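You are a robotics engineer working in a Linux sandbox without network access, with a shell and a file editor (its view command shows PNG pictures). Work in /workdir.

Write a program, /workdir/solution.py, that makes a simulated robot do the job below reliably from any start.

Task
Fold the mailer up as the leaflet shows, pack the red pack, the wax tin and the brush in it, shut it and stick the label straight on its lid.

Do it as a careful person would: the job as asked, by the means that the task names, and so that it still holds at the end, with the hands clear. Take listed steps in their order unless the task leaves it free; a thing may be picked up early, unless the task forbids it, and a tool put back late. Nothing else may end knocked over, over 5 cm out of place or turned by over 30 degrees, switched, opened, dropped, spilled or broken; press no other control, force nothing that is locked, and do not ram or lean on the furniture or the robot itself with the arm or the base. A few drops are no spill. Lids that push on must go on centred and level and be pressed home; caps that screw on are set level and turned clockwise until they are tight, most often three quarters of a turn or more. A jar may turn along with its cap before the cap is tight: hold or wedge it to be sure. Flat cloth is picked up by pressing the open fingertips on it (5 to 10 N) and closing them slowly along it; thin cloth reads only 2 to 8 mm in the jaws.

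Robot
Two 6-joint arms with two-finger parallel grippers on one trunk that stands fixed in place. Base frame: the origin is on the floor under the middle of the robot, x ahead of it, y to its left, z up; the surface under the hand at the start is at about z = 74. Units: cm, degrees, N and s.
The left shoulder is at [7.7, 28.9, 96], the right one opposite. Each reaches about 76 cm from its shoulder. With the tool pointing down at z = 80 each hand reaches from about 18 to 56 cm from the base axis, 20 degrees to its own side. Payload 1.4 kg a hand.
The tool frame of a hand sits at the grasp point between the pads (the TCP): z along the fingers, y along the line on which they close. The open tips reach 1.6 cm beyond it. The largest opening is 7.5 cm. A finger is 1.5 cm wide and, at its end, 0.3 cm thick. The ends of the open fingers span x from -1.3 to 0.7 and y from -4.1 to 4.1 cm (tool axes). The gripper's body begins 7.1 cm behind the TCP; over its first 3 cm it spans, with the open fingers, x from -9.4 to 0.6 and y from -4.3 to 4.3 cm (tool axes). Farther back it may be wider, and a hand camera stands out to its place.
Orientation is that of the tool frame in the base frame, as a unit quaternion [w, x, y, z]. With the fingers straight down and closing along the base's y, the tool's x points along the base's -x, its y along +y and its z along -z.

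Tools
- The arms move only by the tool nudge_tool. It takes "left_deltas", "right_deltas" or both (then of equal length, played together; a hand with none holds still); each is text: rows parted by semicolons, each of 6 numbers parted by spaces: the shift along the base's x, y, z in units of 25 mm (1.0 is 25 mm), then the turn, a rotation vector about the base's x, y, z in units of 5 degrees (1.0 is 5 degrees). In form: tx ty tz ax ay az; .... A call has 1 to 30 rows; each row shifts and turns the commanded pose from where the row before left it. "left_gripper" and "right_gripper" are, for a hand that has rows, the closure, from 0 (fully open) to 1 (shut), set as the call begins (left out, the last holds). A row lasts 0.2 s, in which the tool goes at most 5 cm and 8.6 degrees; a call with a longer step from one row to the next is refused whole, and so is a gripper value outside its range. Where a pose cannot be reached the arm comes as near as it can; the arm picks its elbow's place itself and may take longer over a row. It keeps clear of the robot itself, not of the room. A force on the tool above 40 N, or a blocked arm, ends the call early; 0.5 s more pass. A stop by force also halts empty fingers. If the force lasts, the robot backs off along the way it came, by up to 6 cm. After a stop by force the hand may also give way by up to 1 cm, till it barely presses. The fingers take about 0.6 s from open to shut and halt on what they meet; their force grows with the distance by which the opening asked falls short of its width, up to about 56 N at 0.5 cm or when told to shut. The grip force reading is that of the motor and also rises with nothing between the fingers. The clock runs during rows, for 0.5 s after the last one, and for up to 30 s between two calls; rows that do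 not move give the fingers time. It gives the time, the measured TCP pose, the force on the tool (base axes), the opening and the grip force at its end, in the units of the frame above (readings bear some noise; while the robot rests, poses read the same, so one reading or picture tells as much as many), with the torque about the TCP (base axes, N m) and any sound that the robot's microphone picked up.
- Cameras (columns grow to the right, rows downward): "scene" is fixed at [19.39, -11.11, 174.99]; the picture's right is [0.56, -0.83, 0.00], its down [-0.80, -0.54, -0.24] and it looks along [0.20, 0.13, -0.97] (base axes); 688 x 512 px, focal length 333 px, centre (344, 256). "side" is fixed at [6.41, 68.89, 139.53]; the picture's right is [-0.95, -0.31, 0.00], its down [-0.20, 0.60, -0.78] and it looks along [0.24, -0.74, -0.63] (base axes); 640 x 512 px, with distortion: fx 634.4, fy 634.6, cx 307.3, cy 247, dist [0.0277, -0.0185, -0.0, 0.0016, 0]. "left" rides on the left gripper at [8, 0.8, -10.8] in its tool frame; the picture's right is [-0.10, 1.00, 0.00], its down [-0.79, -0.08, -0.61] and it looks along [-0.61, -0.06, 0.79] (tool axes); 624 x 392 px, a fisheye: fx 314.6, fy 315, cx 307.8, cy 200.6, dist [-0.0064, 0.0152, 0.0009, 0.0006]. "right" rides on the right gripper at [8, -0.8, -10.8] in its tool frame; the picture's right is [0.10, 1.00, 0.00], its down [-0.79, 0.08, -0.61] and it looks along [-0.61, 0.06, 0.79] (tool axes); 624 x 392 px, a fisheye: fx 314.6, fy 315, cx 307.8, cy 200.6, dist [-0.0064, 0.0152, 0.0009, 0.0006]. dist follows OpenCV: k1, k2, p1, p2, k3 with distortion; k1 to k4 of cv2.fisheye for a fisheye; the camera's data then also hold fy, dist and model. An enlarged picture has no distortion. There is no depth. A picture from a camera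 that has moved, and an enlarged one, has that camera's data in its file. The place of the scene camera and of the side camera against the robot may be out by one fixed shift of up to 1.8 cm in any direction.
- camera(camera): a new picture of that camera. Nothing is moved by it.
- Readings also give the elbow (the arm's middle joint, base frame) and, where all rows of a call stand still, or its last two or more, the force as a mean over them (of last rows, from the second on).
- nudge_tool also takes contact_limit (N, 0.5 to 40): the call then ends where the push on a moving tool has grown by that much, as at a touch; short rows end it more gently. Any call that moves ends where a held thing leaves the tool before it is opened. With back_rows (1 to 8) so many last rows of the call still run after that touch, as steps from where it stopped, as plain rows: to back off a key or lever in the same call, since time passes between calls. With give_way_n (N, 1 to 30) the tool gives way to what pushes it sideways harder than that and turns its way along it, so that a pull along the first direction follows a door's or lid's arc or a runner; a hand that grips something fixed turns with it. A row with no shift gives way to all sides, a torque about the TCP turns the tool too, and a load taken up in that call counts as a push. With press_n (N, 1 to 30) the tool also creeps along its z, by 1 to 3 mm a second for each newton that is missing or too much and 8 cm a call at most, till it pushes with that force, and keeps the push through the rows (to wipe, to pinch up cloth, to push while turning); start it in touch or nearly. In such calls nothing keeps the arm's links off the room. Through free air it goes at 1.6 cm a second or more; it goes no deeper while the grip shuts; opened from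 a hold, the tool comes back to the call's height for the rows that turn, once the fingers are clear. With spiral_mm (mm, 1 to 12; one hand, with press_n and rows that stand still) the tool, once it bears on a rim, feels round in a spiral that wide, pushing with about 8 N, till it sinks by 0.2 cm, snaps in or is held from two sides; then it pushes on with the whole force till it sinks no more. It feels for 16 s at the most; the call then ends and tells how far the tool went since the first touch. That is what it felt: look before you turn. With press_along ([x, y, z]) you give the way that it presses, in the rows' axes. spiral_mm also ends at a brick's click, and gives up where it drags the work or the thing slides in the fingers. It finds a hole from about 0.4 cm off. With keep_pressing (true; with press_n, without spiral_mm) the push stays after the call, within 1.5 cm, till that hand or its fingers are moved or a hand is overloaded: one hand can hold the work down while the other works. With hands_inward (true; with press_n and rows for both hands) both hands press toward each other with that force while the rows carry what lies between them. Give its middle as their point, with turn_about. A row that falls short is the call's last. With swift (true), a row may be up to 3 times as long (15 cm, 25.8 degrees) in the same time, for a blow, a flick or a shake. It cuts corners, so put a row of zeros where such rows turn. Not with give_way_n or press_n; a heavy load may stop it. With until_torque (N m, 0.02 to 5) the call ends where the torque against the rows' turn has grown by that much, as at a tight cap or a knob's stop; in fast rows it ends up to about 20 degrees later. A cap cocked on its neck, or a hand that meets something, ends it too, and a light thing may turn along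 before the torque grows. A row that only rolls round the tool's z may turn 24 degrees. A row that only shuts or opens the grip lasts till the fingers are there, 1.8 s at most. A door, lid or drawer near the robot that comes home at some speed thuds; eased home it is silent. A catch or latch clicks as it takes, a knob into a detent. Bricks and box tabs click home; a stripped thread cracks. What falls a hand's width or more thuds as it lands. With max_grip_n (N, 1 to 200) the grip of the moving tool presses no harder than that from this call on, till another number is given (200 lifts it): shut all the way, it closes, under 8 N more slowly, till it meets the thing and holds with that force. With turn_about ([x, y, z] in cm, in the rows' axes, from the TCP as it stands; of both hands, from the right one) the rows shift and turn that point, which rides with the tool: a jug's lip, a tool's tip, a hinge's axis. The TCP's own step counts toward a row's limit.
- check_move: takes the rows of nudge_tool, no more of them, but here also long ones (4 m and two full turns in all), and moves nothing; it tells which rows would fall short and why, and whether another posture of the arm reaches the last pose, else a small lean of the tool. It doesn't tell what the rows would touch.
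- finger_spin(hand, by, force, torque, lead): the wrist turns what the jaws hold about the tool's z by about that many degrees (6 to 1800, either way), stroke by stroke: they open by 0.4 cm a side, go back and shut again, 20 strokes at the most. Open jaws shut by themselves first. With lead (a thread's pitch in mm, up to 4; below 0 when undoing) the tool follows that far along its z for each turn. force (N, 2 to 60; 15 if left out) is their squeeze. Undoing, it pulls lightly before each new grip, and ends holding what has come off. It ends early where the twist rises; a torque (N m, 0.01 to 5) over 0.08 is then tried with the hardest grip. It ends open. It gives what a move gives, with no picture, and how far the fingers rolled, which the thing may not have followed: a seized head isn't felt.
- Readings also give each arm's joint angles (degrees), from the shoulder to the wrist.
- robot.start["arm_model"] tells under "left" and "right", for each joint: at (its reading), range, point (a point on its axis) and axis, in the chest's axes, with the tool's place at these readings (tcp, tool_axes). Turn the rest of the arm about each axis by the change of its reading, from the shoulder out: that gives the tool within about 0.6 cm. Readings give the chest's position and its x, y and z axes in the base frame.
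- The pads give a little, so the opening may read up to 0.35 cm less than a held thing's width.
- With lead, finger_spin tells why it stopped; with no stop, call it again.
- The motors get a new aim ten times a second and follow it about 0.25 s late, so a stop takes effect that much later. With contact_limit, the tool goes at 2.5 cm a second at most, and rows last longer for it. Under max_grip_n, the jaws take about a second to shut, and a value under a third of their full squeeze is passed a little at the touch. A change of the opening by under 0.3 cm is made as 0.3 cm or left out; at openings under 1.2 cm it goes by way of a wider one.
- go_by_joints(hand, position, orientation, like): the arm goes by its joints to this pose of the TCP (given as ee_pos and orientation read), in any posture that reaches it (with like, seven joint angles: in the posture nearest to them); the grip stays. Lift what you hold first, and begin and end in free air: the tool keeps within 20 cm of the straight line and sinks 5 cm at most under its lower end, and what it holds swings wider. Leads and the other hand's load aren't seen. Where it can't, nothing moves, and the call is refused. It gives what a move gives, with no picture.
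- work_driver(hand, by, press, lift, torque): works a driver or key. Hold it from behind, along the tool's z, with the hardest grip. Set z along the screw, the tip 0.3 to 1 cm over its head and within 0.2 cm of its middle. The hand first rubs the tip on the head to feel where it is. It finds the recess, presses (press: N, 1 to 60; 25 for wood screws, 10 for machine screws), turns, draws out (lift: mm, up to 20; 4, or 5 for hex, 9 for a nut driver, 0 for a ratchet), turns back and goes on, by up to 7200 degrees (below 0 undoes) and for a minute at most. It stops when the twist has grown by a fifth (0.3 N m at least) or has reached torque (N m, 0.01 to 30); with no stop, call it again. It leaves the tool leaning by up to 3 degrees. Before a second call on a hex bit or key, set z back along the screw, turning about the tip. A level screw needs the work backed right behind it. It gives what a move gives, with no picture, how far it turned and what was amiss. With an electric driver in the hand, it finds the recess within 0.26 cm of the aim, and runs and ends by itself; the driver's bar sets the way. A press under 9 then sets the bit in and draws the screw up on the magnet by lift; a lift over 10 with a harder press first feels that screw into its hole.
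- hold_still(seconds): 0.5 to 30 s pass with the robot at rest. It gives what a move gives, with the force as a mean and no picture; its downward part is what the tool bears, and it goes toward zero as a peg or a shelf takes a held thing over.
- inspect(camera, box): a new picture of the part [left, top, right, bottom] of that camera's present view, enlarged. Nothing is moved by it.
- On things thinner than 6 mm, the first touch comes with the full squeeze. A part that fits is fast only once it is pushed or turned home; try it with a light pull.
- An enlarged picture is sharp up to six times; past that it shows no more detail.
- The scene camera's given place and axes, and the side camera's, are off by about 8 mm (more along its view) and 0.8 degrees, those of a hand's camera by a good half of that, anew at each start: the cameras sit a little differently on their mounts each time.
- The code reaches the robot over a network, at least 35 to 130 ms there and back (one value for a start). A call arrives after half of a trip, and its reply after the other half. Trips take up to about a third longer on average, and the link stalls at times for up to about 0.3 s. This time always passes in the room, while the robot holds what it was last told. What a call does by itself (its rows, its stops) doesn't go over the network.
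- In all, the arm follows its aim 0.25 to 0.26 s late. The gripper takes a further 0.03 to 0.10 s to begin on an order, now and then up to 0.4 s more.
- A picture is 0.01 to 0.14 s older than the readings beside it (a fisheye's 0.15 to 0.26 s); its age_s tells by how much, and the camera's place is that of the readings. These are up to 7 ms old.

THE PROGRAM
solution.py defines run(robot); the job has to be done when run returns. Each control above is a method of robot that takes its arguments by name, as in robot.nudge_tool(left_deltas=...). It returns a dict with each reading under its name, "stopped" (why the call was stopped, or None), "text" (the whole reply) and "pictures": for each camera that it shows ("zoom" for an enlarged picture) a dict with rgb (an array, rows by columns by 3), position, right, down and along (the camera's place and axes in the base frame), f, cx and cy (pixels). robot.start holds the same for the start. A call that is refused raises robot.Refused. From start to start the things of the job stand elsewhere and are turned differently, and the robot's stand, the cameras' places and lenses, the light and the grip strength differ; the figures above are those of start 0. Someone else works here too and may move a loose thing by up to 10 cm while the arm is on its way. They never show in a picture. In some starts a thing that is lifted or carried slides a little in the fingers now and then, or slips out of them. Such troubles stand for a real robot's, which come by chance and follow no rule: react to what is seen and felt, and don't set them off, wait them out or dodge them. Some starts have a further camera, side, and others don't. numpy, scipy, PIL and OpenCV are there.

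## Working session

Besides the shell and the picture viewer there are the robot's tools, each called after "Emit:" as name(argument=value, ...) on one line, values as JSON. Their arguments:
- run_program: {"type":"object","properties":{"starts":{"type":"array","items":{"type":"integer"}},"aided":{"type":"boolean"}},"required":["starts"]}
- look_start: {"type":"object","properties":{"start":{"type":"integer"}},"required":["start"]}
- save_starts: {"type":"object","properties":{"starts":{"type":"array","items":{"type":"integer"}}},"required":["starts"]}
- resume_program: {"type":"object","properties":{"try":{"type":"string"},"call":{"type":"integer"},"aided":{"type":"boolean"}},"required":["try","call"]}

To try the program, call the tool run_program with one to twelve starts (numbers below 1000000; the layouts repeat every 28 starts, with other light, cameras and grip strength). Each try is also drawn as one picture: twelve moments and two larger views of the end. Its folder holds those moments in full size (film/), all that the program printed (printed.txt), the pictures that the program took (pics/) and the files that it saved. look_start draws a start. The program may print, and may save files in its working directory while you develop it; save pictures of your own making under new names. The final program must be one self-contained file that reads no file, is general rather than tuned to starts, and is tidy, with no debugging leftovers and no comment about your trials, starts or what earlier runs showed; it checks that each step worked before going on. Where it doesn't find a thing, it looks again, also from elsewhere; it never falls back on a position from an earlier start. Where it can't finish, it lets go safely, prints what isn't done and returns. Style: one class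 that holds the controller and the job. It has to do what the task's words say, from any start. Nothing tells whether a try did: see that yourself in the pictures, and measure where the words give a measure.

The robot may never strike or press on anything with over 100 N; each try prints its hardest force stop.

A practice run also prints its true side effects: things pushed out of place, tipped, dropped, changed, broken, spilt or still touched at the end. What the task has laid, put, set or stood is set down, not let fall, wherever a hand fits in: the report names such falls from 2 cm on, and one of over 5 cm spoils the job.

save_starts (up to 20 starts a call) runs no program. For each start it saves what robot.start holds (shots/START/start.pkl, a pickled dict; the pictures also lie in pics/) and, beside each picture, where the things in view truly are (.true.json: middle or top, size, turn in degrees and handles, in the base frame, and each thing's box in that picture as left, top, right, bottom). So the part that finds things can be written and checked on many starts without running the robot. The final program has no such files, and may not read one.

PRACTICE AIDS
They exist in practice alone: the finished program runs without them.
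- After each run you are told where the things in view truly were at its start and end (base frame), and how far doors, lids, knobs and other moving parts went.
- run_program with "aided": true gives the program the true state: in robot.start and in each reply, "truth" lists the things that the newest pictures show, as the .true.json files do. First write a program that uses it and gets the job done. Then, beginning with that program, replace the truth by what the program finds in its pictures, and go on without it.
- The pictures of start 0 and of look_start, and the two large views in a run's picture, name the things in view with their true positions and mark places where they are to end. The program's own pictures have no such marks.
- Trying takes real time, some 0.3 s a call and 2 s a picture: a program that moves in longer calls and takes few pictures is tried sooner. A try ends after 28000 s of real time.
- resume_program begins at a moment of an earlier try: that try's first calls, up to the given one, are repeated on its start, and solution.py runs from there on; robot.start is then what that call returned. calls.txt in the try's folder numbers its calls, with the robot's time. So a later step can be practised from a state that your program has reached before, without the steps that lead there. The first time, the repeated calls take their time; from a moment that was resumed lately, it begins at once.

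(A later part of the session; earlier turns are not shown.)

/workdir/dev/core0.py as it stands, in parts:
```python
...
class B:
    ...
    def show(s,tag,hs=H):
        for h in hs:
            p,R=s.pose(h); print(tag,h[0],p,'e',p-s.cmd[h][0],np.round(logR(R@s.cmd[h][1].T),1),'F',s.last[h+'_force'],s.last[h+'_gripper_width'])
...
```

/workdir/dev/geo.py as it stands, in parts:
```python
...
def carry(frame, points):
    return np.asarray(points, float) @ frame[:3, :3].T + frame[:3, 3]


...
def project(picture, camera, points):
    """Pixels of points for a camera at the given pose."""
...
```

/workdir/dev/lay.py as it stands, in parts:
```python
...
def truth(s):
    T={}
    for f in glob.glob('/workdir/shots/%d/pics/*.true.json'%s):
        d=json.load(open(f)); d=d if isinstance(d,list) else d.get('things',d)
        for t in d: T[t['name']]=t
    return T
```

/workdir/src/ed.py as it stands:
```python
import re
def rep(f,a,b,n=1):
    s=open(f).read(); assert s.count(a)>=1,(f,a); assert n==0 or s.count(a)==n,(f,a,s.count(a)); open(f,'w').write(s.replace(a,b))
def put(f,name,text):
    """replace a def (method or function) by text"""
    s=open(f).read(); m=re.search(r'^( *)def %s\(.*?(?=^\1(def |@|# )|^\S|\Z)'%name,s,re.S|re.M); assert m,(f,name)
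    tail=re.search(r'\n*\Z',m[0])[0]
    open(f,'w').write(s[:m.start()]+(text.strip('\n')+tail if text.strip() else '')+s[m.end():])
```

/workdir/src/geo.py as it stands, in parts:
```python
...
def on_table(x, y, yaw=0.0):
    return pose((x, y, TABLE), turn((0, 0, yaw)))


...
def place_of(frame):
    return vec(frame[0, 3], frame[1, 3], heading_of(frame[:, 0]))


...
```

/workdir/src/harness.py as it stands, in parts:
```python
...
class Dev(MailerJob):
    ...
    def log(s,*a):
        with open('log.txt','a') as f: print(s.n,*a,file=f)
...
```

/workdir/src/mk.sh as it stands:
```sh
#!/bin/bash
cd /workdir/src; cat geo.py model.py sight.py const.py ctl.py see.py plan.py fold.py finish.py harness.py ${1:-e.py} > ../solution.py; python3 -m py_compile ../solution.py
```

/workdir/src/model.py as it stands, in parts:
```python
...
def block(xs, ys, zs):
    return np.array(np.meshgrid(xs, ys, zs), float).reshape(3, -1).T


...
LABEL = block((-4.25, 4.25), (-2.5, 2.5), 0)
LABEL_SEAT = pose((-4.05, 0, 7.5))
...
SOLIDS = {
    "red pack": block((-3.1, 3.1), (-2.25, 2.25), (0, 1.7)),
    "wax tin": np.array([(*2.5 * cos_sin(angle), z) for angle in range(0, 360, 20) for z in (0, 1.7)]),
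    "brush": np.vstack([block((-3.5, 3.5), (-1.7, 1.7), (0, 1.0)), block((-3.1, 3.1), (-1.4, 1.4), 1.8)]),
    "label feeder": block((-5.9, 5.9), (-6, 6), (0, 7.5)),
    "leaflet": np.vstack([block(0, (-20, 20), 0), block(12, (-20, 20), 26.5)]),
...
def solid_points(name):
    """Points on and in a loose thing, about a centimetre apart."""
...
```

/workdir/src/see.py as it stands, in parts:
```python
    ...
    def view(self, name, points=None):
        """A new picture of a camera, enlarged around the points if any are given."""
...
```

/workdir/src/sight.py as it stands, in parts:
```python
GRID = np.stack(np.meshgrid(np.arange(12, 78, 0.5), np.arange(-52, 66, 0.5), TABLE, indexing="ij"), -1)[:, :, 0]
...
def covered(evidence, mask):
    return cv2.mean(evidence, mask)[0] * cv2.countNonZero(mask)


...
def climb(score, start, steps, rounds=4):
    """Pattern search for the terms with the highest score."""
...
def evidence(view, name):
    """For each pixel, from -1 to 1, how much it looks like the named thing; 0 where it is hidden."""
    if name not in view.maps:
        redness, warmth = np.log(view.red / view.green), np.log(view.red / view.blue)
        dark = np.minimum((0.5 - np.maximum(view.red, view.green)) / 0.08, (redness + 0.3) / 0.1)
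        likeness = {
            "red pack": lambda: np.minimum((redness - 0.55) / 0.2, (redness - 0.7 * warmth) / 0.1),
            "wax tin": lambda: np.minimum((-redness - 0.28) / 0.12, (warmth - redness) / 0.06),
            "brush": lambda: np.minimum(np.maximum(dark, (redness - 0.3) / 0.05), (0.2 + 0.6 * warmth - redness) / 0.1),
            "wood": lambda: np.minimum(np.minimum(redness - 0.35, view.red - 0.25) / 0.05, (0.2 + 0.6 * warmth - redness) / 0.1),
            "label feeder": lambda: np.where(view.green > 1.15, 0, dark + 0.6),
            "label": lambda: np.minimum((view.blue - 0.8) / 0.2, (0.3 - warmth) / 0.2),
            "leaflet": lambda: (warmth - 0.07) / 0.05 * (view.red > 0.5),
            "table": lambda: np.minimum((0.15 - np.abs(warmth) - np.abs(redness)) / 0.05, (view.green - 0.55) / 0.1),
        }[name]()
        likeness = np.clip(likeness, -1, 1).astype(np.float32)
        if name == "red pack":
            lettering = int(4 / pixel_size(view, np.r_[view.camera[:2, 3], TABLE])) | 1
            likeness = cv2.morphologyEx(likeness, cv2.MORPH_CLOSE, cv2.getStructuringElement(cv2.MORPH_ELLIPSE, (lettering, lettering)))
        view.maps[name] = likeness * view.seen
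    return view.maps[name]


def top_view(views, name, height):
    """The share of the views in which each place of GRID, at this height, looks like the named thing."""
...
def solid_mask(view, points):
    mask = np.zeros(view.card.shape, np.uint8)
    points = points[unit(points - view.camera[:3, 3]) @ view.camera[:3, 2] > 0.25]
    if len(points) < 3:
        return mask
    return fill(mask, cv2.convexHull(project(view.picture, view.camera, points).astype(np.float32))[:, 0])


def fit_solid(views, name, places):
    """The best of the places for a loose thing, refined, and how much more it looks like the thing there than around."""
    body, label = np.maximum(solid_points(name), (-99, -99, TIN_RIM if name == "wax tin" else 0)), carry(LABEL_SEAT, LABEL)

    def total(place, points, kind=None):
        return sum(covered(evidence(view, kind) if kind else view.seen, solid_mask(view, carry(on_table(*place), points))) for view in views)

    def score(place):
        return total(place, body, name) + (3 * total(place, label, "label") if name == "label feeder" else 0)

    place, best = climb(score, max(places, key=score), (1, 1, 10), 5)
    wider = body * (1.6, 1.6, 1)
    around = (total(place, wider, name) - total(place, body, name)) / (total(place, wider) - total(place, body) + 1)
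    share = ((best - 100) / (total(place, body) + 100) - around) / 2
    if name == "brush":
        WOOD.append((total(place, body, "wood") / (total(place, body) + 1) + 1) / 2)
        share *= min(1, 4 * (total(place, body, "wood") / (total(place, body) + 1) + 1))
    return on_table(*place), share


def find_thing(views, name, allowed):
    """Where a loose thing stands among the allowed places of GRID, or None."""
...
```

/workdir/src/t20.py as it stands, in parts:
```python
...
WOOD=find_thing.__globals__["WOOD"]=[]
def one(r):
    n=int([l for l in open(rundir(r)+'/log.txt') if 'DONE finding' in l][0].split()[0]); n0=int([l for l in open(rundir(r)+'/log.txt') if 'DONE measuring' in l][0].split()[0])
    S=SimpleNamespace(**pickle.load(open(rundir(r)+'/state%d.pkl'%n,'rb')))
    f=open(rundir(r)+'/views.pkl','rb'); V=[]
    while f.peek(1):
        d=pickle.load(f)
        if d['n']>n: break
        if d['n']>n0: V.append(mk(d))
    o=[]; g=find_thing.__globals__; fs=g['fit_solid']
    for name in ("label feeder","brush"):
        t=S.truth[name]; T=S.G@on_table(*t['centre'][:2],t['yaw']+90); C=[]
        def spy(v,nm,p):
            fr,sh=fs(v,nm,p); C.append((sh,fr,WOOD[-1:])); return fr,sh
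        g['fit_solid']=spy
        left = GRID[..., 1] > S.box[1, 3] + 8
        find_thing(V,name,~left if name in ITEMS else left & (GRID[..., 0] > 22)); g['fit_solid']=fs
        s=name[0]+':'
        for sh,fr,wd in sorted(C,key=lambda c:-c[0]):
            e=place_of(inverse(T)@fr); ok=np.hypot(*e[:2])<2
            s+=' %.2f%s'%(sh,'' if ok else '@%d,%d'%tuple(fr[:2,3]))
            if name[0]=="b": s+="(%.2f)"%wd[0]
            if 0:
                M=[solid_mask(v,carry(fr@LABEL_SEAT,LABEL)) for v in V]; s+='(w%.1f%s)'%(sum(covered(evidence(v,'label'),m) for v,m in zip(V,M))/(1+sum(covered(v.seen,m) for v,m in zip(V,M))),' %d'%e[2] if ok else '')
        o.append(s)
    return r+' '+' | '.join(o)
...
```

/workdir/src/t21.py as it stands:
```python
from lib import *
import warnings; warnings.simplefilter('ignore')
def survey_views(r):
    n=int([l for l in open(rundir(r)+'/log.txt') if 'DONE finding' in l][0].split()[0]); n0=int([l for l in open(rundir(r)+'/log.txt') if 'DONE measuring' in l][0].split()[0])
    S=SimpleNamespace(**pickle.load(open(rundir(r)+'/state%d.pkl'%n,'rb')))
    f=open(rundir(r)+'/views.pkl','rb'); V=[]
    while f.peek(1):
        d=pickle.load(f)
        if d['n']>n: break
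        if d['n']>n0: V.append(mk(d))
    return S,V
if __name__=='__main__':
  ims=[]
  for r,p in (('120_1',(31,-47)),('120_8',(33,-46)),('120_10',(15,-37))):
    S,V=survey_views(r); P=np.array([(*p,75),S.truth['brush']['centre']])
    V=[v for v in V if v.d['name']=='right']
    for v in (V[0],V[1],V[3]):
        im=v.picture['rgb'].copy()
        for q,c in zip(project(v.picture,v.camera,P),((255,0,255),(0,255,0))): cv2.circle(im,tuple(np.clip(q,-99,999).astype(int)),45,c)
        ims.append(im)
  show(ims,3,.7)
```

```bash
cd /workdir/src && cat > t22.py <<'E'
from t21 import *
ims=[]
for r in ('120_1','120_8','120_10','128_0','128_4','128_13','128_16','128_18'):
    S,V=survey_views(r); t=S.truth['brush']; T=S.G@on_table(*t['centre'][:2],t['yaw']+90)
    V=sorted(V,key=lambda v:-covered(v.seen,solid_mask(v,carry(T,solid_points('brush')))))[:2]
    for v in V:
        q=project(v.picture,v.camera,T[None,:3,3])[0].astype(int)
        im=np.pad(v.picture['rgb'],((60,60),(60,60),(0,0)))[q[1]:q[1]+120,q[0]:q[0]+120]
        ims.append(cv2.resize(im,(240,240),interpolation=cv2.INTER_NEAREST))
        m=solid_mask(v,carry(T,solid_points('brush')))>0
        rd=np.log(v.red/v.green)[m]; w=np.log(v.red/v.blue)[m]
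        print(r,m.sum(),np.percentile(rd,[10,50,80,90,97]).round(2),np.percentile(w,[10,50,80,90,97]).round(2),np.percentile(v.red[m],[10,50,80,90]).round(2))
show(ims,8,.8)
E
OMP_NUM_THREADS=1 python3 t22.py
```

```text
120_1 2259 [0.03 0.11 0.19 0.25 0.29] [0.07 0.22 0.42 0.57 0.65] [0.27 0.38 0.74 0.81]
120_1 1657 [-0.    0.1   0.17  0.24  0.27] [-0.    0.19  0.33  0.53  0.59] [0.28 0.38 0.75 0.87]
120_8 2544 [0.01 0.14 0.25 0.27 0.29] [0.02 0.27 0.55 0.62 0.65] [0.32 0.51 0.75 0.82]
120_8 2465 [0.01 0.13 0.23 0.25 0.27] [0.02 0.26 0.52 0.59 0.63] [0.28 0.45 0.71 0.77]
120_10 2230 [0.02 0.15 0.22 0.25 0.27] [0.03 0.28 0.49 0.57 0.62] [0.29 0.44 0.6  0.69]
120_10 530 [0.04 0.18 0.22 0.24 0.27] [0.09 0.36 0.45 0.51 0.56] [0.4  0.49 0.65 0.72]
128_0 2279 [0.02 0.12 0.23 0.26 0.3 ] [0.05 0.23 0.49 0.58 0.68] [0.29 0.44 0.78 0.85]
128_0 1744 [0.01 0.11 0.26 0.28 0.31] [0.03 0.19 0.6  0.65 0.73] [0.3  0.59 0.81 0.9 ]
128_4 1684 [0.05 0.12 0.19 0.25 0.27] [0.11 0.24 0.38 0.54 0.59] [0.29 0.39 0.72 0.8 ]
128_4 1637 [0.01 0.1  0.26 0.29 0.32] [0.02 0.18 0.6  0.67 0.72] [0.3  0.5  0.82 0.88]
128_13 2159 [0.03 0.12 0.24 0.27 0.32] [0.07 0.24 0.55 0.63 0.7 ] [0.31 0.45 0.79 0.86]
128_13 1310 [0.01 0.1  0.24 0.28 0.32] [0.03 0.19 0.57 0.65 0.71] [0.31 0.53 0.79 0.85]
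128_16 2431 [0.04 0.15 0.24 0.26 0.27] [0.09 0.29 0.55 0.61 0.65] [0.35 0.46 0.76 0.85]
128_16 1290 [0.03 0.12 0.21 0.28 0.31] [0.07 0.23 0.46 0.63 0.69] [0.28 0.41 0.66 0.76]
128_18 2210 [0.02 0.13 0.22 0.26 0.3 ] [0.04 0.25 0.48 0.57 0.65] [0.31 0.44 0.7  0.75]
128_18 1977 [0.02 0.09 0.25 0.27 0.31] [0.05 0.18 0.59 0.65 0.7 ] [0.3  0.52 0.84 0.96]
```

View /workdir/tmp/a.png

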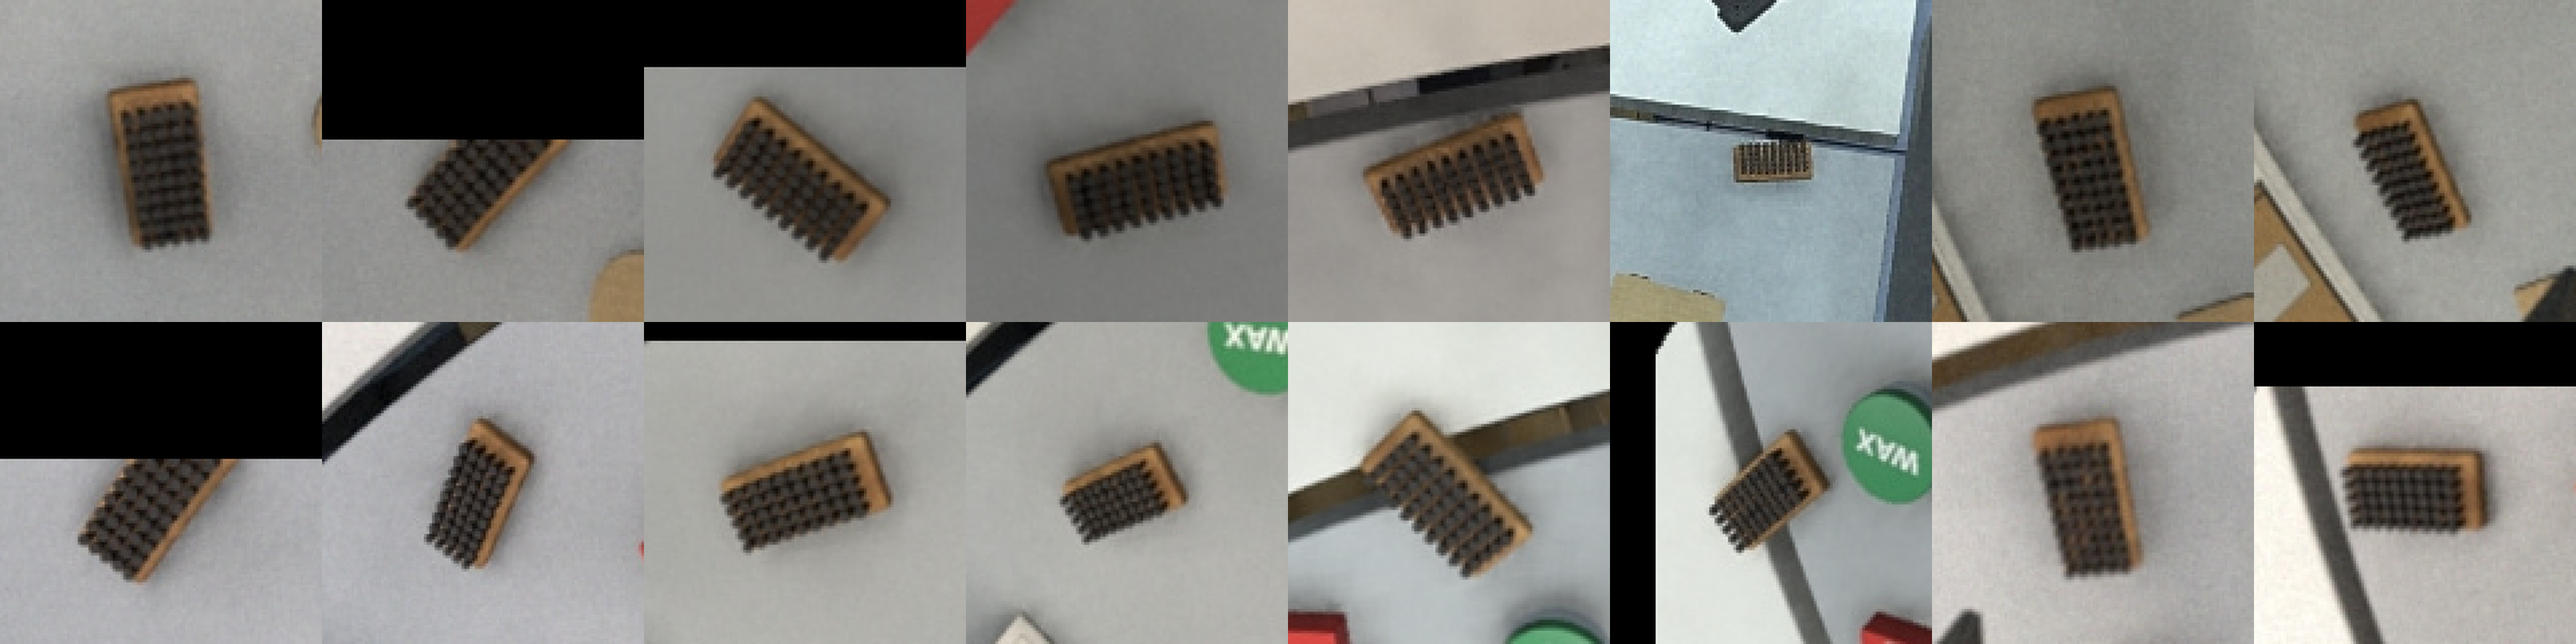

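```bash
cd /workdir/src && cat > p_.py <<'E'
from ed import *
rep('sight.py','np.minimum(redness - 0.35, view.red - 0.25) / 0.05','np.minimum(redness - 0.18, view.red - 0.52) / 0.05')
rep('sight.py','''    place, best = climb(score, max(places, key=score), (1, 1, 10), 5)
''','''    place, best = max((climb(score, start, (1, 1, 10), 5) for start in sorted(places, key=score)[-3 if name == "label feeder" else -1:]),
                      key=lambda found: found[1])
''')
E
python3 p_.py; time OMP_NUM_THREADS=1 python3 t20.py 120 128
```

```text
120_0 l: 0.90 0.55@44,62 0.39@69,11 | b: 0.53(0.22) 0.03@83,-37(0.02) 0.00@33,-36(0.00) 0.00@22,-36(0.00)
120_1 l: 0.99 | b: 0.59(0.18) 0.03@31,-47(0.01) 0.00@13,-34(0.00) 0.00@51,-46(0.00)
120_2 l: 0.88 0.88 | b: 0.58(0.19) 0.01@85,-30(0.00) 0.01@85,-30(0.00) 0.00@49,-30(0.00)
120_4 l: 0.94 0.79@15,36 0.43@14,20 | b: 0.56(0.21) 0.00@17,-39(0.00) 0.00@32,-36(0.00) 0.00@18,15(0.00)
120_5 l: 1.07 | b: 0.51(0.22) 0.00@14,-36(0.00) 0.00@50,-30(0.00) 0.00@15,-33(0.00)
120_6 l: 0.88 0.58@17,37 0.27@17,18 | b: 0.52(0.19) 0.09@36,-40(0.04) 0.00@51,-40(0.00) 0.00@68,-40(0.00)
120_7 l: 0.96 0.50@45,62 | b: 0.59(0.17) 0.07@13,15(0.02) 0.00@14,-36(0.00) 0.00@84,-32(0.00)
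120_8 l: 0.83 0.83 0.83 | b: 0.55(0.19) 0.00@33,-46(0.00) 0.00@74,-44(0.00) 0.00@66,-45(0.00)
120_10 l: 0.89 0.89 0.37@79,17 | b: 0.35(0.09) 0.00@15,-37(0.00) 0.00@15,-16(0.00) 0.00@14,12(0.00)
120_11 l: 0.86 0.53@18,37 0.31@17,18 | b: 0.54(0.18) 0.00@47,-36(0.00) 0.00@76,-36(0.00) 0.00@34,-36(0.00)
120_14 l: 0.78@30,48 0.50@69,29 | b: 0.57(0.18) 0.00@78,-25(0.00) 0.00@51,-26(0.00) 0.00@51,-26(0.00)
120_19 l: 1.20 0.43@73,23 | b: 0.60(0.16) 0.00@87,-31(0.00) 0.00@24,-31(0.00) 0.00@66,-31(0.00)
128_0 l: 0.90 0.90 0.65@42,51 0.39@69,11 | b: 0.52(0.18) 0.02@83,-37(0.01) 0.00@13,-34(0.00) 0.00@33,-37(0.00)
128_2 l: 0.87 0.87 | b: 0.58(0.19) 0.02@81,-30(0.01) 0.02@81,-30(0.01) 0.00@50,-30(0.00)
128_4 l: 0.93 0.79@15,36 0.41@15,20 | b: 0.56(0.20) 0.00@17,-39(0.00) 0.00@28,-36(0.00) 0.00@18,15(0.00)
128_9 l: 0.98 0.98 0.70@25,60 | b: 0.55(0.21) 0.00@14,-36(0.00) 0.00@32,-35(0.00) 0.00@23,-35(0.00)
128_11 l: 0.86 0.53@17,37 0.33@18,19 | b: 0.54(0.20) 0.01@77,-36(0.00) 0.00@35,-36(0.00) 0.00@34,-36(0.00)
128_12 l: 0.89 0.56@18,37 0.34@18,19 0.34@18,19 | b: 0.50(0.19) 0.05@83,-40(0.03) 0.00@35,-41(0.00) 0.00@35,-41(0.00)
128_13 l: 0.94 0.94 0.61@16,36 0.28@13,19 | b: 0.52(0.18) 0.00@91,-34(0.00) 0.00@18,-38(0.00) 0.00@33,-35(0.00)
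128_15 l: 0.92 0.71@16,37 0.35@15,19 | b: 0.50(0.23) 0.00@18,-39(0.00) 0.00@33,-41(0.00) 0.00@94,-43(0.01)
128_16 l: 0.89 0.89 0.67@15,36 0.34@14,20 | b: 0.43(0.16) 0.00@18,-37(0.00) 0.00@33,-41(0.00) 0.00@17,-17(0.00)
128_17 l: 0.89 0.62@14,37 | b: 0.54(0.20) 0.00@18,-38(0.00) 0.00@18,-38(0.00) 0.00@31,-26(0.00)
128_18 l: 0.94 0.28@71,2 | b: 0.50(0.22) 0.00@31,-40(0.00) 0.00@31,-40(0.00) 0.00@23,-41(0.00)
128_20 l: 0.88 0.56@23,37 0.39@85,19 | b: 0.54(0.22) 0.00@14,-34(0.00) 0.00@15,-16(0.00) 0.00@15,16(0.00)
real	0m53.869s
user	1m39.638s
sys	0m0.485s
```

```bash
cd /workdir/src && cat fold.py
```

```text
    # Moves on the mailer, all in its own frame

    def insist(self, what, step, done, tries=4):
        """Repeat a step till its check holds."""
        for _ in range(tries):
            if done():
                return
            try:
                step()
            except Trouble:
                self.withdraw()
                self.look()
        if not done():
            raise Trouble(what)

    def retry(self, step, tries=3):
        """Repeat a step that checks itself till it runs through."""
        for left in range(tries)[::-1]:
            try:
                return step()
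            except Trouble:
                if not left:
                    raise
                self.withdraw()
                with suppress(Trouble):
                    self.look()

    def let_go(self, arm, width=3.5, back=0.0, up=0.0):
        self.relax(arm)
        self.jaws(arm, width)
        self.go(arm, pose(up * UP) @ self.aimed(arm) @ pose(-back * UP))

    def withdraw(self):
        for move in (lambda arm: self.let_go(arm, max(3.0, arm.width + 1), 2, 4), self.stand_by):
            for arm in self.arms.values():
                try:
                    move(arm)
                except Trouble:
                    self.take(self.robot.nudge_tool(**{arm.name + "_deltas": ";".join(["0 %.1f 0.6 0 0 0" % (0.2 * arm.side)] * 3)}))
                    arm.command, arm.aim = read_pose(self.reply, arm.name), arm.angles.copy()

    def stand_by(self, arm):
        """Put a hand beside the mailer, where its camera overlooks it."""
        self.travel(arm, pose((max(self.box[0, 3], 34), self.box[1, 3] + 20 * arm.side, TABLE + 19), lean(arm, 80, 15)))

    def overlook(self, *names):
        for arm in self.arms.values():
            self.stand_by(arm)
        self.look(*names)

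    def slide(self, place):
        """Slide the blank, or the shut mailer, to a place under the fingertips of both hands."""
        flat, angles = [(0.5, 14.5, 0.4)], (60, 22, 8)
        if self.folds["lid"] > 60:
            flat, angles = [(0, 8.5, LID + 0.1)], (20, 18, 8)
        elif max(self.folds.values()) < 20:
            flat += [(9, 12.5, 0.4), (18, 12, 0.4)]
        points = {name: min((vec(u, arm.side * v, z) for u, v, z in flat), key=lambda point: abs(carry(self.box, point)[0] - 34))
                  for name, arm in self.arms.items()}

        def spots(height=0):
            return {name: self.at(points[name] + height * UP, lean(arm, *angles), (0.3, 0, 1.55)) for name, arm in self.arms.items()}

        for name, goal in spots(2.5 + self.folds["base"] / 9).items():
            self.travel(self.arms[name], goal, 0, max_grip_n=200)
        self.move(spots(), 3, dict.fromkeys(HANDS, -10 * UP))
        start = place_of(self.box)
        place = place + np.clip(place - start, (-1.3, -1.3, 0), (0, 1.3, 0))
        for stage in np.linspace(start, place, int(np.abs(place - start) @ vec(0.2, 0.2, 0.05)) + 2)[1:]:
            self.box = on_table(*stage)
            self.urge(spots(), 8, (1, 1, 0), 2)
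        self.urge(spots(), 8, (1, 1, 0), 3)
        self.log('slid', place)
        self.move({name: pose(0.6 * UP) @ self.where(arm) for name, arm in self.arms.items()}, 3, rest=0)
        self.move(spots(9))
        self.look()

    def pin(self, arm, u, v, force, angles=(90, 20), width=0):
        """Hold the blank down under the fingertips."""
        spot = self.at((u, arm.side * v, 0.5), lean(arm, *angles))
        self.travel(arm, pose(UP * (1.5 + (5.65 - u) * max(0, self.folds["base"]) / 45)) @ spot, width, max_grip_n=200)
        self.go(arm, spot, 3, force)

    def nip(self, arm, name, along, rotation):
        """Lift a flat flap off the table: pinch it between its edge and its hinge, and tip the hand inward."""
        panel = PANELS[name]
        width, inward = panel.length + 1.25, -np.sign(rotation[:, 1] @ panel.out)
        inner, outer = vec(0.5, inward * width / 2, 1.6), vec(0.5, -inward * width / 2, 1.6)

        def spot(distance, z, tilt, tip=inner):
            return self.at(beside(panel, along, distance, z), turn(-panel.axis * tilt) @ rotation, tip)

        def felt(tip):
            point = carry(inverse(self.box) @ self.where(arm), tip)
            return (point - panel.point) @ panel.out, point[2]

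        wanted = aim = next(self.nip_places[name])
        self.travel(arm, spot(panel.length + 1, 3, 8, outer), width, max_grip_n=200)
        self.go(arm, spot(panel.length + 1, 0.8, 8, outer), within=0.25)
        self.go(arm, spot(panel.length + 1, -0.2, 8, outer), 3, 5)
        table = felt(outer)[1]
        for _ in range(4):
            self.go(arm, spot(aim, table + 0.9, -1), 3)
            self.go(arm, spot(aim, table + 0.2, -1), 3, 6)
            landed, card = felt(inner)
            self.log('touch', aim, landed, card - table)
            if abs(landed - wanted) < 0.22:
                break
            aim += 0.8 * (wanted - landed)
        self.go(arm, spot(aim, card - 0.1, np.degrees((card - table) / width)), 3, 20)
        self.log('nip', name, felt(inner)[0])
        self.go(arm, self.aimed(arm), press=20, grip=panel.length - 0.25, max_grip_n=8, rest=5)
        pivot = carry(self.aimed(arm), (0.5, inward * arm.width / 2, 1.6))
        self.go(arm, [about(pivot, self.box[:3, :3] @ panel.axis * tilt) @ self.aimed(arm) for tilt in np.linspace(6, 39, 6)], press=12, rest=0)
        self.jaws(arm, 7.5)
        self.rise(arm, 2)
        self.go(arm, spot(aim, 8, 0))

    def sweep_ear(self, arm):
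        """With the blank held down, get a fingertip under a raised back ear and lay it right over."""
        name, other = arm.name + " back ear", self.other(arm)
        panel = PANELS[name]

        def spot(x, z, roll):
            return self.at(beside(panel, (8.5, 0), x, z + 0.3 + roll / 250), lean(arm, 0, 25, roll))

        rising = [(panel.length - 0.7, 0.5)] + [panel.length * cos_sin(angle) - (0.8, 0.5) for angle in (20, 35, 50, 65, 78)]
        rising = rising[min(3, int(max(0, self.folds[name] - 20) / 15)):]
        laying = [spot(*(3.65 * cos_sin(angle) + (0, 0.5)), 5) for angle in np.linspace(110, 174, 5)]
        self.travel(arm, spot(rising[0][0] + 1.9, 4, 30), 0, max_grip_n=200)
        self.pin(other, 2.5, 8, 16, (50, 26, 8))
        self.go(arm, spot(rising[0][0] + 1.9, rising[0][1] - 0.1, 30), within=0.2)
        self.go(arm, [spot(*point, 30) for point in rising] + [spot(-0.6, 3.65, 18)] + laying, 5)
        self.go(arm, laying[-1], press=2 + 5 * (self.folds[name] > 60), rest=3)
        self.go(arm, laying[::-1] + [spot(2.5, 4, 5), spot(3, 9, 5)])
        self.rise(other, 9)

    def fold_back_ear(self, arm):
        name = arm.name + " back ear"

        def step():
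            self.arrange("back ears")
            if self.folds[name] < 6:
                self.stand_by(self.other(arm))
                self.nip(arm, name, (8, 0), lean(arm, 0, 10))
            else:
                self.sweep_ear(arm)
            self.look(name)

        self.insist("the %s is not folded" % name, step, lambda: self.folds[name] > 82, 8)

    def reach_of(self, arm, spot, tilts):
        """The last of the tilts at which the arm still reaches `spot(tilt)` with some to spare."""
        angles, last = arm.aim, tilts[0]
        for tilt in tilts:
            angles, miss = solve(arm, spot(tilt + 3), angles)
            if miss > 0.1 or angles[2] > max(152, arm.aim[2]) or clearance(arm.side, spot(tilt), 1, CHEST) < 2:
                break
            last = tilt
        return last

    def sweep_front(self, arm):
        """Hook one finger under the raised front wall and stand it up; with the other finger on the base, lay it right over."""
        other, panel = self.other(arm), PANELS["front wall"]

        def spot(x, z, tilt, finger=3.75):
            return self.at(beside(panel, (0, 3 * arm.side), x, z + CARD), turn((0, tilt, 0)) @ lean(arm, 90, 28), (0.5, -arm.side * finger, 1.6))

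        rising = [(4.9, 0.05, -25), (3.6, 2, -25), (2.3, 3.2, -20), (0.8, 3.9, -10), (-0.5, 4.2, 0)]
        rising = rising[int(np.clip((self.folds["front wall"] - 15) / 20, 0, 3)):]
        x, z, tilt = rising[0]
        self.travel(arm, spot(x + 2.2, z + 3, tilt), 7.5, max_grip_n=200)
        self.pin(other, 2.7, 8, 22, (90, 34), 4.2)
        self.go(arm, spot(x + 2.2, z, tilt), within=0.2)
        self.go(arm, [spot(*point) for point in rising], 5, (2, 0, 0), rest=0)
        self.urge({arm.name: spot(*rising[-1])}, 7, (1, 1, 0), 3)
        top = self.reach_of(arm, lambda tilt: spot(-7.3, 0, tilt, -3.75), range(22, 35, 3))
        self.urge({arm.name: spot(-7.3, 0.8, top, -3.75)}, 7, (1, 1, 0), 3)
        self.go(arm, spot(-7.3, -0.1, top, -3.75), 3, (3, 0, -24))
        landed = carry(inverse(self.box) @ self.where(arm), (0.5, arm.side * 3.75, 1.6))[0] + 5.65
        self.peek('stood %.1f %d' % (landed, top))
        if landed < 6.4:
            raise Trouble("the front wall did not give way")
        self.go(arm, spot(-landed, -0.1, top, -3), 2, (5, 0, -24), 6, max_grip_n=25)
        self.rise(other, 9)
        for width, tilt, rest in ((5, top - 2, 4), (landed - 3.6, top - 2, 10), (landed - 4.1, top - 5, 24)):
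            self.go(arm, spot(-landed, -0.1, tilt, -width / 2), 2, (5, 0, -24), width, rest=rest)
        self.peek('laid')
        self.go(arm, spot(-landed, -0.1, 22, -3.75), 4, 10, 7.5)
        self.go(arm, [spot(0.5, 4, 20), spot(2, 4.5, 0), spot(2, 9, 0)], 6)

    def front_spot(self, arm, z, tilt):
        return self.box @ about(PANELS["front wall"].point, (0, tilt, 0)) @ tip_at((-5.65, arm.side * 5.2, z), lean(arm, 90, 35))

    def held(self, arm, least, most):
        self.log('held', arm.name, arm.width)
        if not least < arm.width < most:
            raise Trouble("the %s hand does not hold what it should" % arm.name)

    def fold_front_wall(self):
        def step():
            self.prepare_front()
            arm = self.right if self.box[1, 3] > -2 else self.left
            self.stand_by(self.other(arm))
            if self.folds["front wall"] < 8:
                self.nip(arm, "front wall", (0, 6.5 * arm.side), lean(arm, 90, 18))
            else:
                self.sweep_front(arm)
            self.look("front wall")

        self.insist("the front wall is not folded", step, lambda: self.folds["front wall"] > 73, 10)
        with suppress(Trouble):
            self.insist("the front wall leans out", step, lambda: self.folds["front wall"] > 80.5, 3)

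    def fold_front_ear(self, arm):
        """While the other hand holds the front wall, wrap its ear around with one finger and pinch the fold."""
        name, other = arm.name + " front ear", self.other(arm)

        def spot(u, v, z=2.6):
            return self.at((u, arm.side * v, z), lean(arm, 90, 40), (-1, arm.side * 2.3, 1.55))

        def step():
            self.prepare_front()
            self.travel(arm, spot(-8.5, 11.8, 10), 4.6, max_grip_n=200)
            self.travel(other, self.front_spot(other, 9, -6), 4, max_grip_n=200, within=0.25)
            self.go(other, self.front_spot(other, 3.2, -6))
            self.jaws(other, 0, 30)
            self.held(other, 0.1, 0.7)
            self.go(other, self.aimed(other), press=3)
            self.go(arm, spot(-8.5, 11.8), within=0.3)
            self.go(arm, [spot(-5, 11.8), spot(-3.2, 11.2), spot(-2.7, 9.5), spot(-3, 7.8), spot(-3.3, 6.9)], 5)
            self.jaws(arm, 0, 20)
            self.held(arm, 0.38, 1.6)
            self.folds[name] = 95
            self.jaws(arm, 4.6)
            self.go(arm, [spot(-2.9, 9), spot(-2.9, 11.2), spot(-2.9, 11.2, 10)], 8)
            self.go(other, self.front_spot(other, 3.2, 5), 4, (1, 0, -5))
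            self.let_go(other, up=8)
            self.look("front wall")

        self.insist("the %s is not folded" % name, step, lambda: self.folds[name] > 82)

    def ear_spot(self, arm, wall, ear, level):
        """The pose of a hand on a back ear at these angles; it points straight down where the wall stands at `level`."""
        name = arm.name + " back ear"
        upright = panel_frame(name, {"back wall": level, name: 90})
        grasp = inverse(self.box @ upright) @ self.at(carry(upright, (8.4, arm.side * 12.4, 0.15)), lean(arm))
        return self.box @ panel_frame(name, {"back wall": wall, name: ear}) @ grasp

    def take_ear(self, arm, pitch):
        """Take a back ear as a handle, at this pitch or the least that can be reached; gives the `level` of the hold."""
        for level in self.folds["back wall"] - pitch - np.arange(0, 40, 3):
            spot = self.ear_spot(arm, self.folds["back wall"], np.clip(self.folds[arm.name + " back ear"], 80, 94), level)
            angles = self.postures(arm, pose(4 * UP) @ spot, 0.1)
            if angles is not None and angles[2] > 35:
                break
        self.travel(arm, pose(4 * UP) @ spot, 4, max_grip_n=200, within=0.25)
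        self.go(arm, spot, 6)
        self.jaws(arm, 0)
        self.log('level', level)
        self.held(arm, 0.1, 0.7)
        return level

    def turn_back(self, arm, angle, level, press=4):
        self.go(arm, [self.ear_spot(arm, stage, 88, level) for stage in np.linspace(self.folds["back wall"], angle, 8)[1:]], 4, press)
        self.folds["back wall"] = angle - 3

    def crease_back(self, arm):
        """While the other hand pins the blank, turn the back wall up by its ear as far as this arm can, and ease it back."""
        level = self.take_ear(arm, -26)
        top = self.reach_of(arm, lambda angle: self.ear_spot(arm, angle, 88, level), np.linspace(level + 10, min(92, level + 49), 16))
        self.turn_back(arm, top, level)
        self.peek('top')
        self.turn_back(arm, 0.6 * top, level)
        self.let_go(arm, 3.5, 2, 4)
        self.stand_by(arm)
        self.look()

    def wall_spot(self, arm, u, z, pitch):
        return self.at((u, arm.side * 9.4, z), lean(arm, 0, pitch))

    def stand_back(self, arm):
        """Stand the back wall up hand over hand, and end with this hand holding it just short of upright."""
        other, angle = self.other(arm), 87
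        self.stand_by(other)
        self.pin(arm, -2.5, 14.5, 8)
        self.look()
        level = self.take_ear(other, -14)
        self.turn_back(other, min(level + 48, 64), level)
        self.rise(arm, 9)
        self.look()
        level = self.take_ear(arm, self.folds["back wall"] - 50)
        self.let_go(other, 3.5, 5, 2)
        for _ in range(4):
            self.turn_back(arm, angle, level)
            self.look()
            miss = 87 - self.folds["back wall"]
            self.log('miss', angle, miss)
            if abs(miss) < 1.5:
                break
            angle += np.clip(miss, -5, 5)

    def square_up(self, arm):
        """Bring the back wall upright, and end with this hand holding it by its ear, the fingertips on the base."""
        other, spot = self.other(arm), partial(self.wall_spot, arm, pitch=42)
        self.stand_back(other)
        self.travel(arm, spot(1, 9), 3.5, max_grip_n=200, within=0.25)
        self.go(arm, spot(2.4, 1.1), 6, within=0.2)
        self.go(arm, spot(2.4, 0.7), 3, 10, 1.5)
        self.jaws(arm, 0)
        self.held(arm, 0.1, 0.7)
        self.let_go(other, 3.5, 5, 2)
        self.stand_by(other)
        self.look("front wall")
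        if not 83.5 < self.folds["back wall"] < 91.3:
            raise Trouble("the back wall is not upright")

    def side_spot(self, arm, v, z, roll, pitch=32, u=-1.3, width=0.0):
        return self.at((u, arm.side * v, z), lean(arm, 0, pitch, roll), (0.3, arm.side * width / 2, 1.55))

    def curl_side(self, arm):
        """The other hand tilts the mailer by its far side; this one scoops the flat side up and curls it over the ears."""
        other, spot = self.other(arm), partial(self.side_spot, arm)
        hold = self.aimed(other)
        self.travel(arm, spot(24.5, 4, 42, 10), 0, max_grip_n=200)
        self.go(arm, spot(24.5, 1.2, 42, 10), within=0.25)
        self.go(other, self.box @ about(vec(0, other.side * 10, 0), (9 * arm.side, 0, 0)) @ inverse(self.box) @ hold, 3)
        self.go(arm, [spot(20.5, 1.4, 42, 10), spot(20.3, 3.5, 42, 10)], 5)
        self.go(other, hold, press=8)
        self.go(arm, [spot(18, 7.3, 42, 12), spot(14.5, 9.9, 38, 25), spot(10, 11.6, 35), spot(7, 10.8, 25), spot(5, 8.5, 18)], 5)
        self.go(arm, [spot(v, z, 18) for v, z in ((4.4, 6.6), (4.4, 5.3), (4.9, 4.2), (5.6, 3.3))], 4, 2)
        self.peek('curled')
        self.go(arm, [spot(4.9, 4.5, 18), spot(5, 8, 18), spot(9, 10.5, 25), spot(17, 10.5, 30, 20), spot(21, 9, 35, 16)], 6)

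    def jaw_spot(self, arm, v, z, roll, width=1.0):
        return self.side_spot(arm, v, z, roll, 16 if v > 15 else 24, -1.2 - width / 4, width)

    def clamp_side(self, arm):
        """Stand a curled side up with one finger, and bring its inner wall down with the other."""
        jaw = partial(self.jaw_spot, arm, width=5)
        self.travel(arm, jaw(21, 7, 35), 5, max_grip_n=200)
        self.go(arm, jaw(17, 4, 35), within=0.25)
        self.go(arm, [jaw(13.5, 4.2, 35), jaw(11.2, 5, 30), jaw(9.9, 4.6, 20)], 5)
        for width, z in ((4.7, 4.2), (3.9, 3.3), (2.9, 2.7), (2, 2.2)):
            self.urge({arm.name: jaw(10, z, 0, width=width)}, 8, rounds=3, grip={arm.name: width}, max_grip_n=14)

    def seat_tabs(self, arm):
        """Squeeze the foot of the inner wall over the slots, and draw it down till its tabs click."""
        for force in (28, 36, 45):
            self.go(arm, self.jaw_spot(arm, 10, 1.7, 10), 3, grip=1.8, max_grip_n=force)
            self.jaws(arm, 0, force)
            self.held(arm, 0.6, 3)
            self.go(arm, self.jaw_spot(arm, 10, 1.7, -6), 3, grip=0, rest=4)
            self.log('squeezed', arm.width)
            self.jaws(arm, 0, force / 2 if arm.width < 1.3 else force)
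            self.go(arm, self.jaw_spot(arm, 10, 0.7, -1), 3, 0.55 * force, rest=4)
            if self.clicked:
                break
            self.peek('no click')
            self.relax(arm)
            self.jaws(arm, arm.width + 0.7)

    def fold_side(self, arm):
        """While the other hand holds the far side, roll this side over its ears till its tabs are home."""
        parts, self.clicked = [arm.name + part for part in (" outer wall", " wall top", " inner wall")], False
        standing = 0
        for _ in range(4):
            with suppress(Trouble):
                if self.folds[parts[0]] < 40:
                    self.curl_side(arm)
                    self.folds.update(zip(parts, (50, 50, 15)))
                if self.folds[parts[0]] < 80:
                    self.clamp_side(arm)
                else:
                    self.straddle(arm)
                self.folds.update(zip(parts, (90, 81, 99)))
                self.seat_tabs(arm)
            self.let_go(arm, 4, up=8)
            self.stand_by(arm)
            if self.clicked:
                self.look(parts[0])
            if not self.clicked or self.folds[parts[0]] < 80:
                self.look(*parts, guesses=((52, 35, 71), (52, 36, 36), (90, 81, 99), (10, 5, 5)))
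            for force in (16, 28):
                if self.folds[parts[0]] > 80 and not self.clicked:
                    self.press_ridge(arm, force)
            standing += self.folds[parts[0]] > 84
            if self.folds[parts[0]] > 80 and (self.clicked or standing > 2):
                self.folds.update(zip(parts, (90, 81, 99)))
                self.let_go(self.other(arm), 3.5, 3, 5)
                self.stand_by(self.other(arm))
                return self.look()
        raise Trouble("the %s side is not locked" % arm.name)

    def straddle(self, arm):
        self.travel(arm, self.wall_spot(arm, -2, 9, 30), 4, max_grip_n=200, within=0.25)
        self.go(arm, self.wall_spot(arm, -0.7, 2.6, 30), 6)

    def press_ridge(self, arm, force):
        self.travel(arm, self.at((-1.4, arm.side * 9.3, 9), lean(arm, 90, 8)), 2.5, max_grip_n=200)
        self.go(arm, pose(-1.5 * UP) @ self.aimed(arm), within=0.2)
        self.go(arm, pose(-0.8 * UP) @ self.aimed(arm), 3, force)
        self.rise(arm, 4)
        self.stand_by(arm)

    def take_side(self, stage):
        """Take the finished right side, draw the mailer to its place for a stage and hold it down there."""
        arm, place = self.right, self.make_room(stage)
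        self.straddle(arm)
        self.jaws(arm, 0)
        self.held(arm, 0.5, 1.5)
        grasp, stages = inverse(self.box) @ self.aimed(arm), np.linspace(place_of(self.box), place, 5)
        self.box = on_table(*place)
        self.go(arm, [on_table(*stage) @ grasp for stage in stages], 5, 1)
        self.go(arm, self.aimed(arm), press=8)
        self.look()

    def prepare_front(self):
        """Bring the front wall into reach; if the leaflet leaves no room for that, crease the back wall so that the lid stands up."""
        for _ in range(3):
            wall, cramped = self.folds["back wall"], self.choose_place("front")[0] > 4
            if self.folds["base"] < 8 and (wall > 31 or wall < 5 and not cramped):
                break
            self.arrange("back wall")
            arm = self.right if self.box[1, 3] > 0 else self.left
            self.stand_by(arm)
            self.pin(self.other(arm), 0, 14.5, 6, (80, 20))
            self.look()
            self.crease_back(arm)
            self.rise(self.other(arm), 9)
        self.arrange("front")

    def arrange(self, stage):
        for _ in range(3):
            place = self.make_room(stage)
            if np.allclose(place, place_of(self.box)):
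                break
            self.slide(place)

    def fold_right_side(self):
        if self.folds["right outer wall"] < 20:
            self.arrange("right side")
        self.square_up(self.left)
        self.fold_side(self.right)

    def fold_left_side(self):
        self.take_side("left side")
        self.fold_side(self.left)

    def fold_up(self):
        for arm in self.arms.values():
            self.fold_back_ear(arm)
        self.fold_front_wall()
        for arm in self.arms.values():
            self.fold_front_ear(arm)
        self.retry(self.fold_right_side, 4)
        self.retry(self.fold_left_side)
```

```bash
cd /workdir/src && cat > p_.py <<'E'
from ed import *
rep('sight.py','''        WOOD.append((total(place, body, "wood") / (total(place, body) + 1) + 1) / 2)
        share *= min(1, 4 * (''','''        share *= min(1, 6 * (''')
rep('t20.py','''            if name[0]=="b": s+="(%.2f)"%wd[0]\n''','')
E
python3 p_.py; cat > t22.py <<'E'
from t21 import *
S,V=survey_views('120_14'); name='label feeder'
t=S.truth[name]; T=S.G@on_table(*t['centre'][:2],t['yaw']+90)
left = GRID[..., 1] > S.box[1, 3] + 8
F=find_thing(V,name,left & (GRID[..., 0] > 22)); print(place_of(T),place_of(F), fit_solid(V,name,[place_of(T)])[1], place_of(fit_solid(V,name,[place_of(T)])[0]))
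ims=[]
for v in V:
    if v.d['name']=='right': continue
    im=v.picture['rgb'].copy()
    for fr,c in ((T,(0,255,0)),(F,(255,0,255))):
        for P in (solid_points(name),carry(LABEL_SEAT,LABEL)):
            cv2.drawContours(im,cv2.findContours(solid_mask(v,carry(fr,P)),0,1)[0],-1,c,1)
    ims.append(cv2.resize(im,(624,392)))
show(ims,3,.7)
size = SOLIDS[name].max(0); print(size)
found = top_view(V, name, size[2] - 0.3)
radius = np.linalg.norm(block(*[np.arange(-9, 9.1, 0.5)] * 2, 0), axis=1).reshape(37, 37)
inside, ring = radius < size[1], np.abs(radius - 1.2 * size[0] - 1.2) < 0.5
score = cv2.filter2D(found, -1, inside / inside.sum() - 1.5 * ring / ring.sum()) * (left & (GRID[..., 0] > 22))
peaks = np.argwhere((score == ndimage.maximum_filter(score, 13)) & (score > 0.1))
print([(GRID[i,j,:2],score[i,j]) for i,j in peaks])
E
OMP_NUM_THREADS=1 python3 t22.py
```

```text
[34.68 51.32 33.52] [30.19 48.   45.  ] 0.8229991128368614 [34.5  50.88 33.52]
[5.9 6.  7.5]
[(array([34.5, 51. ]), np.float64(0.2845002601526284)), (array([62.5, 29.5]), np.float64(0.10900812003622318))]
```

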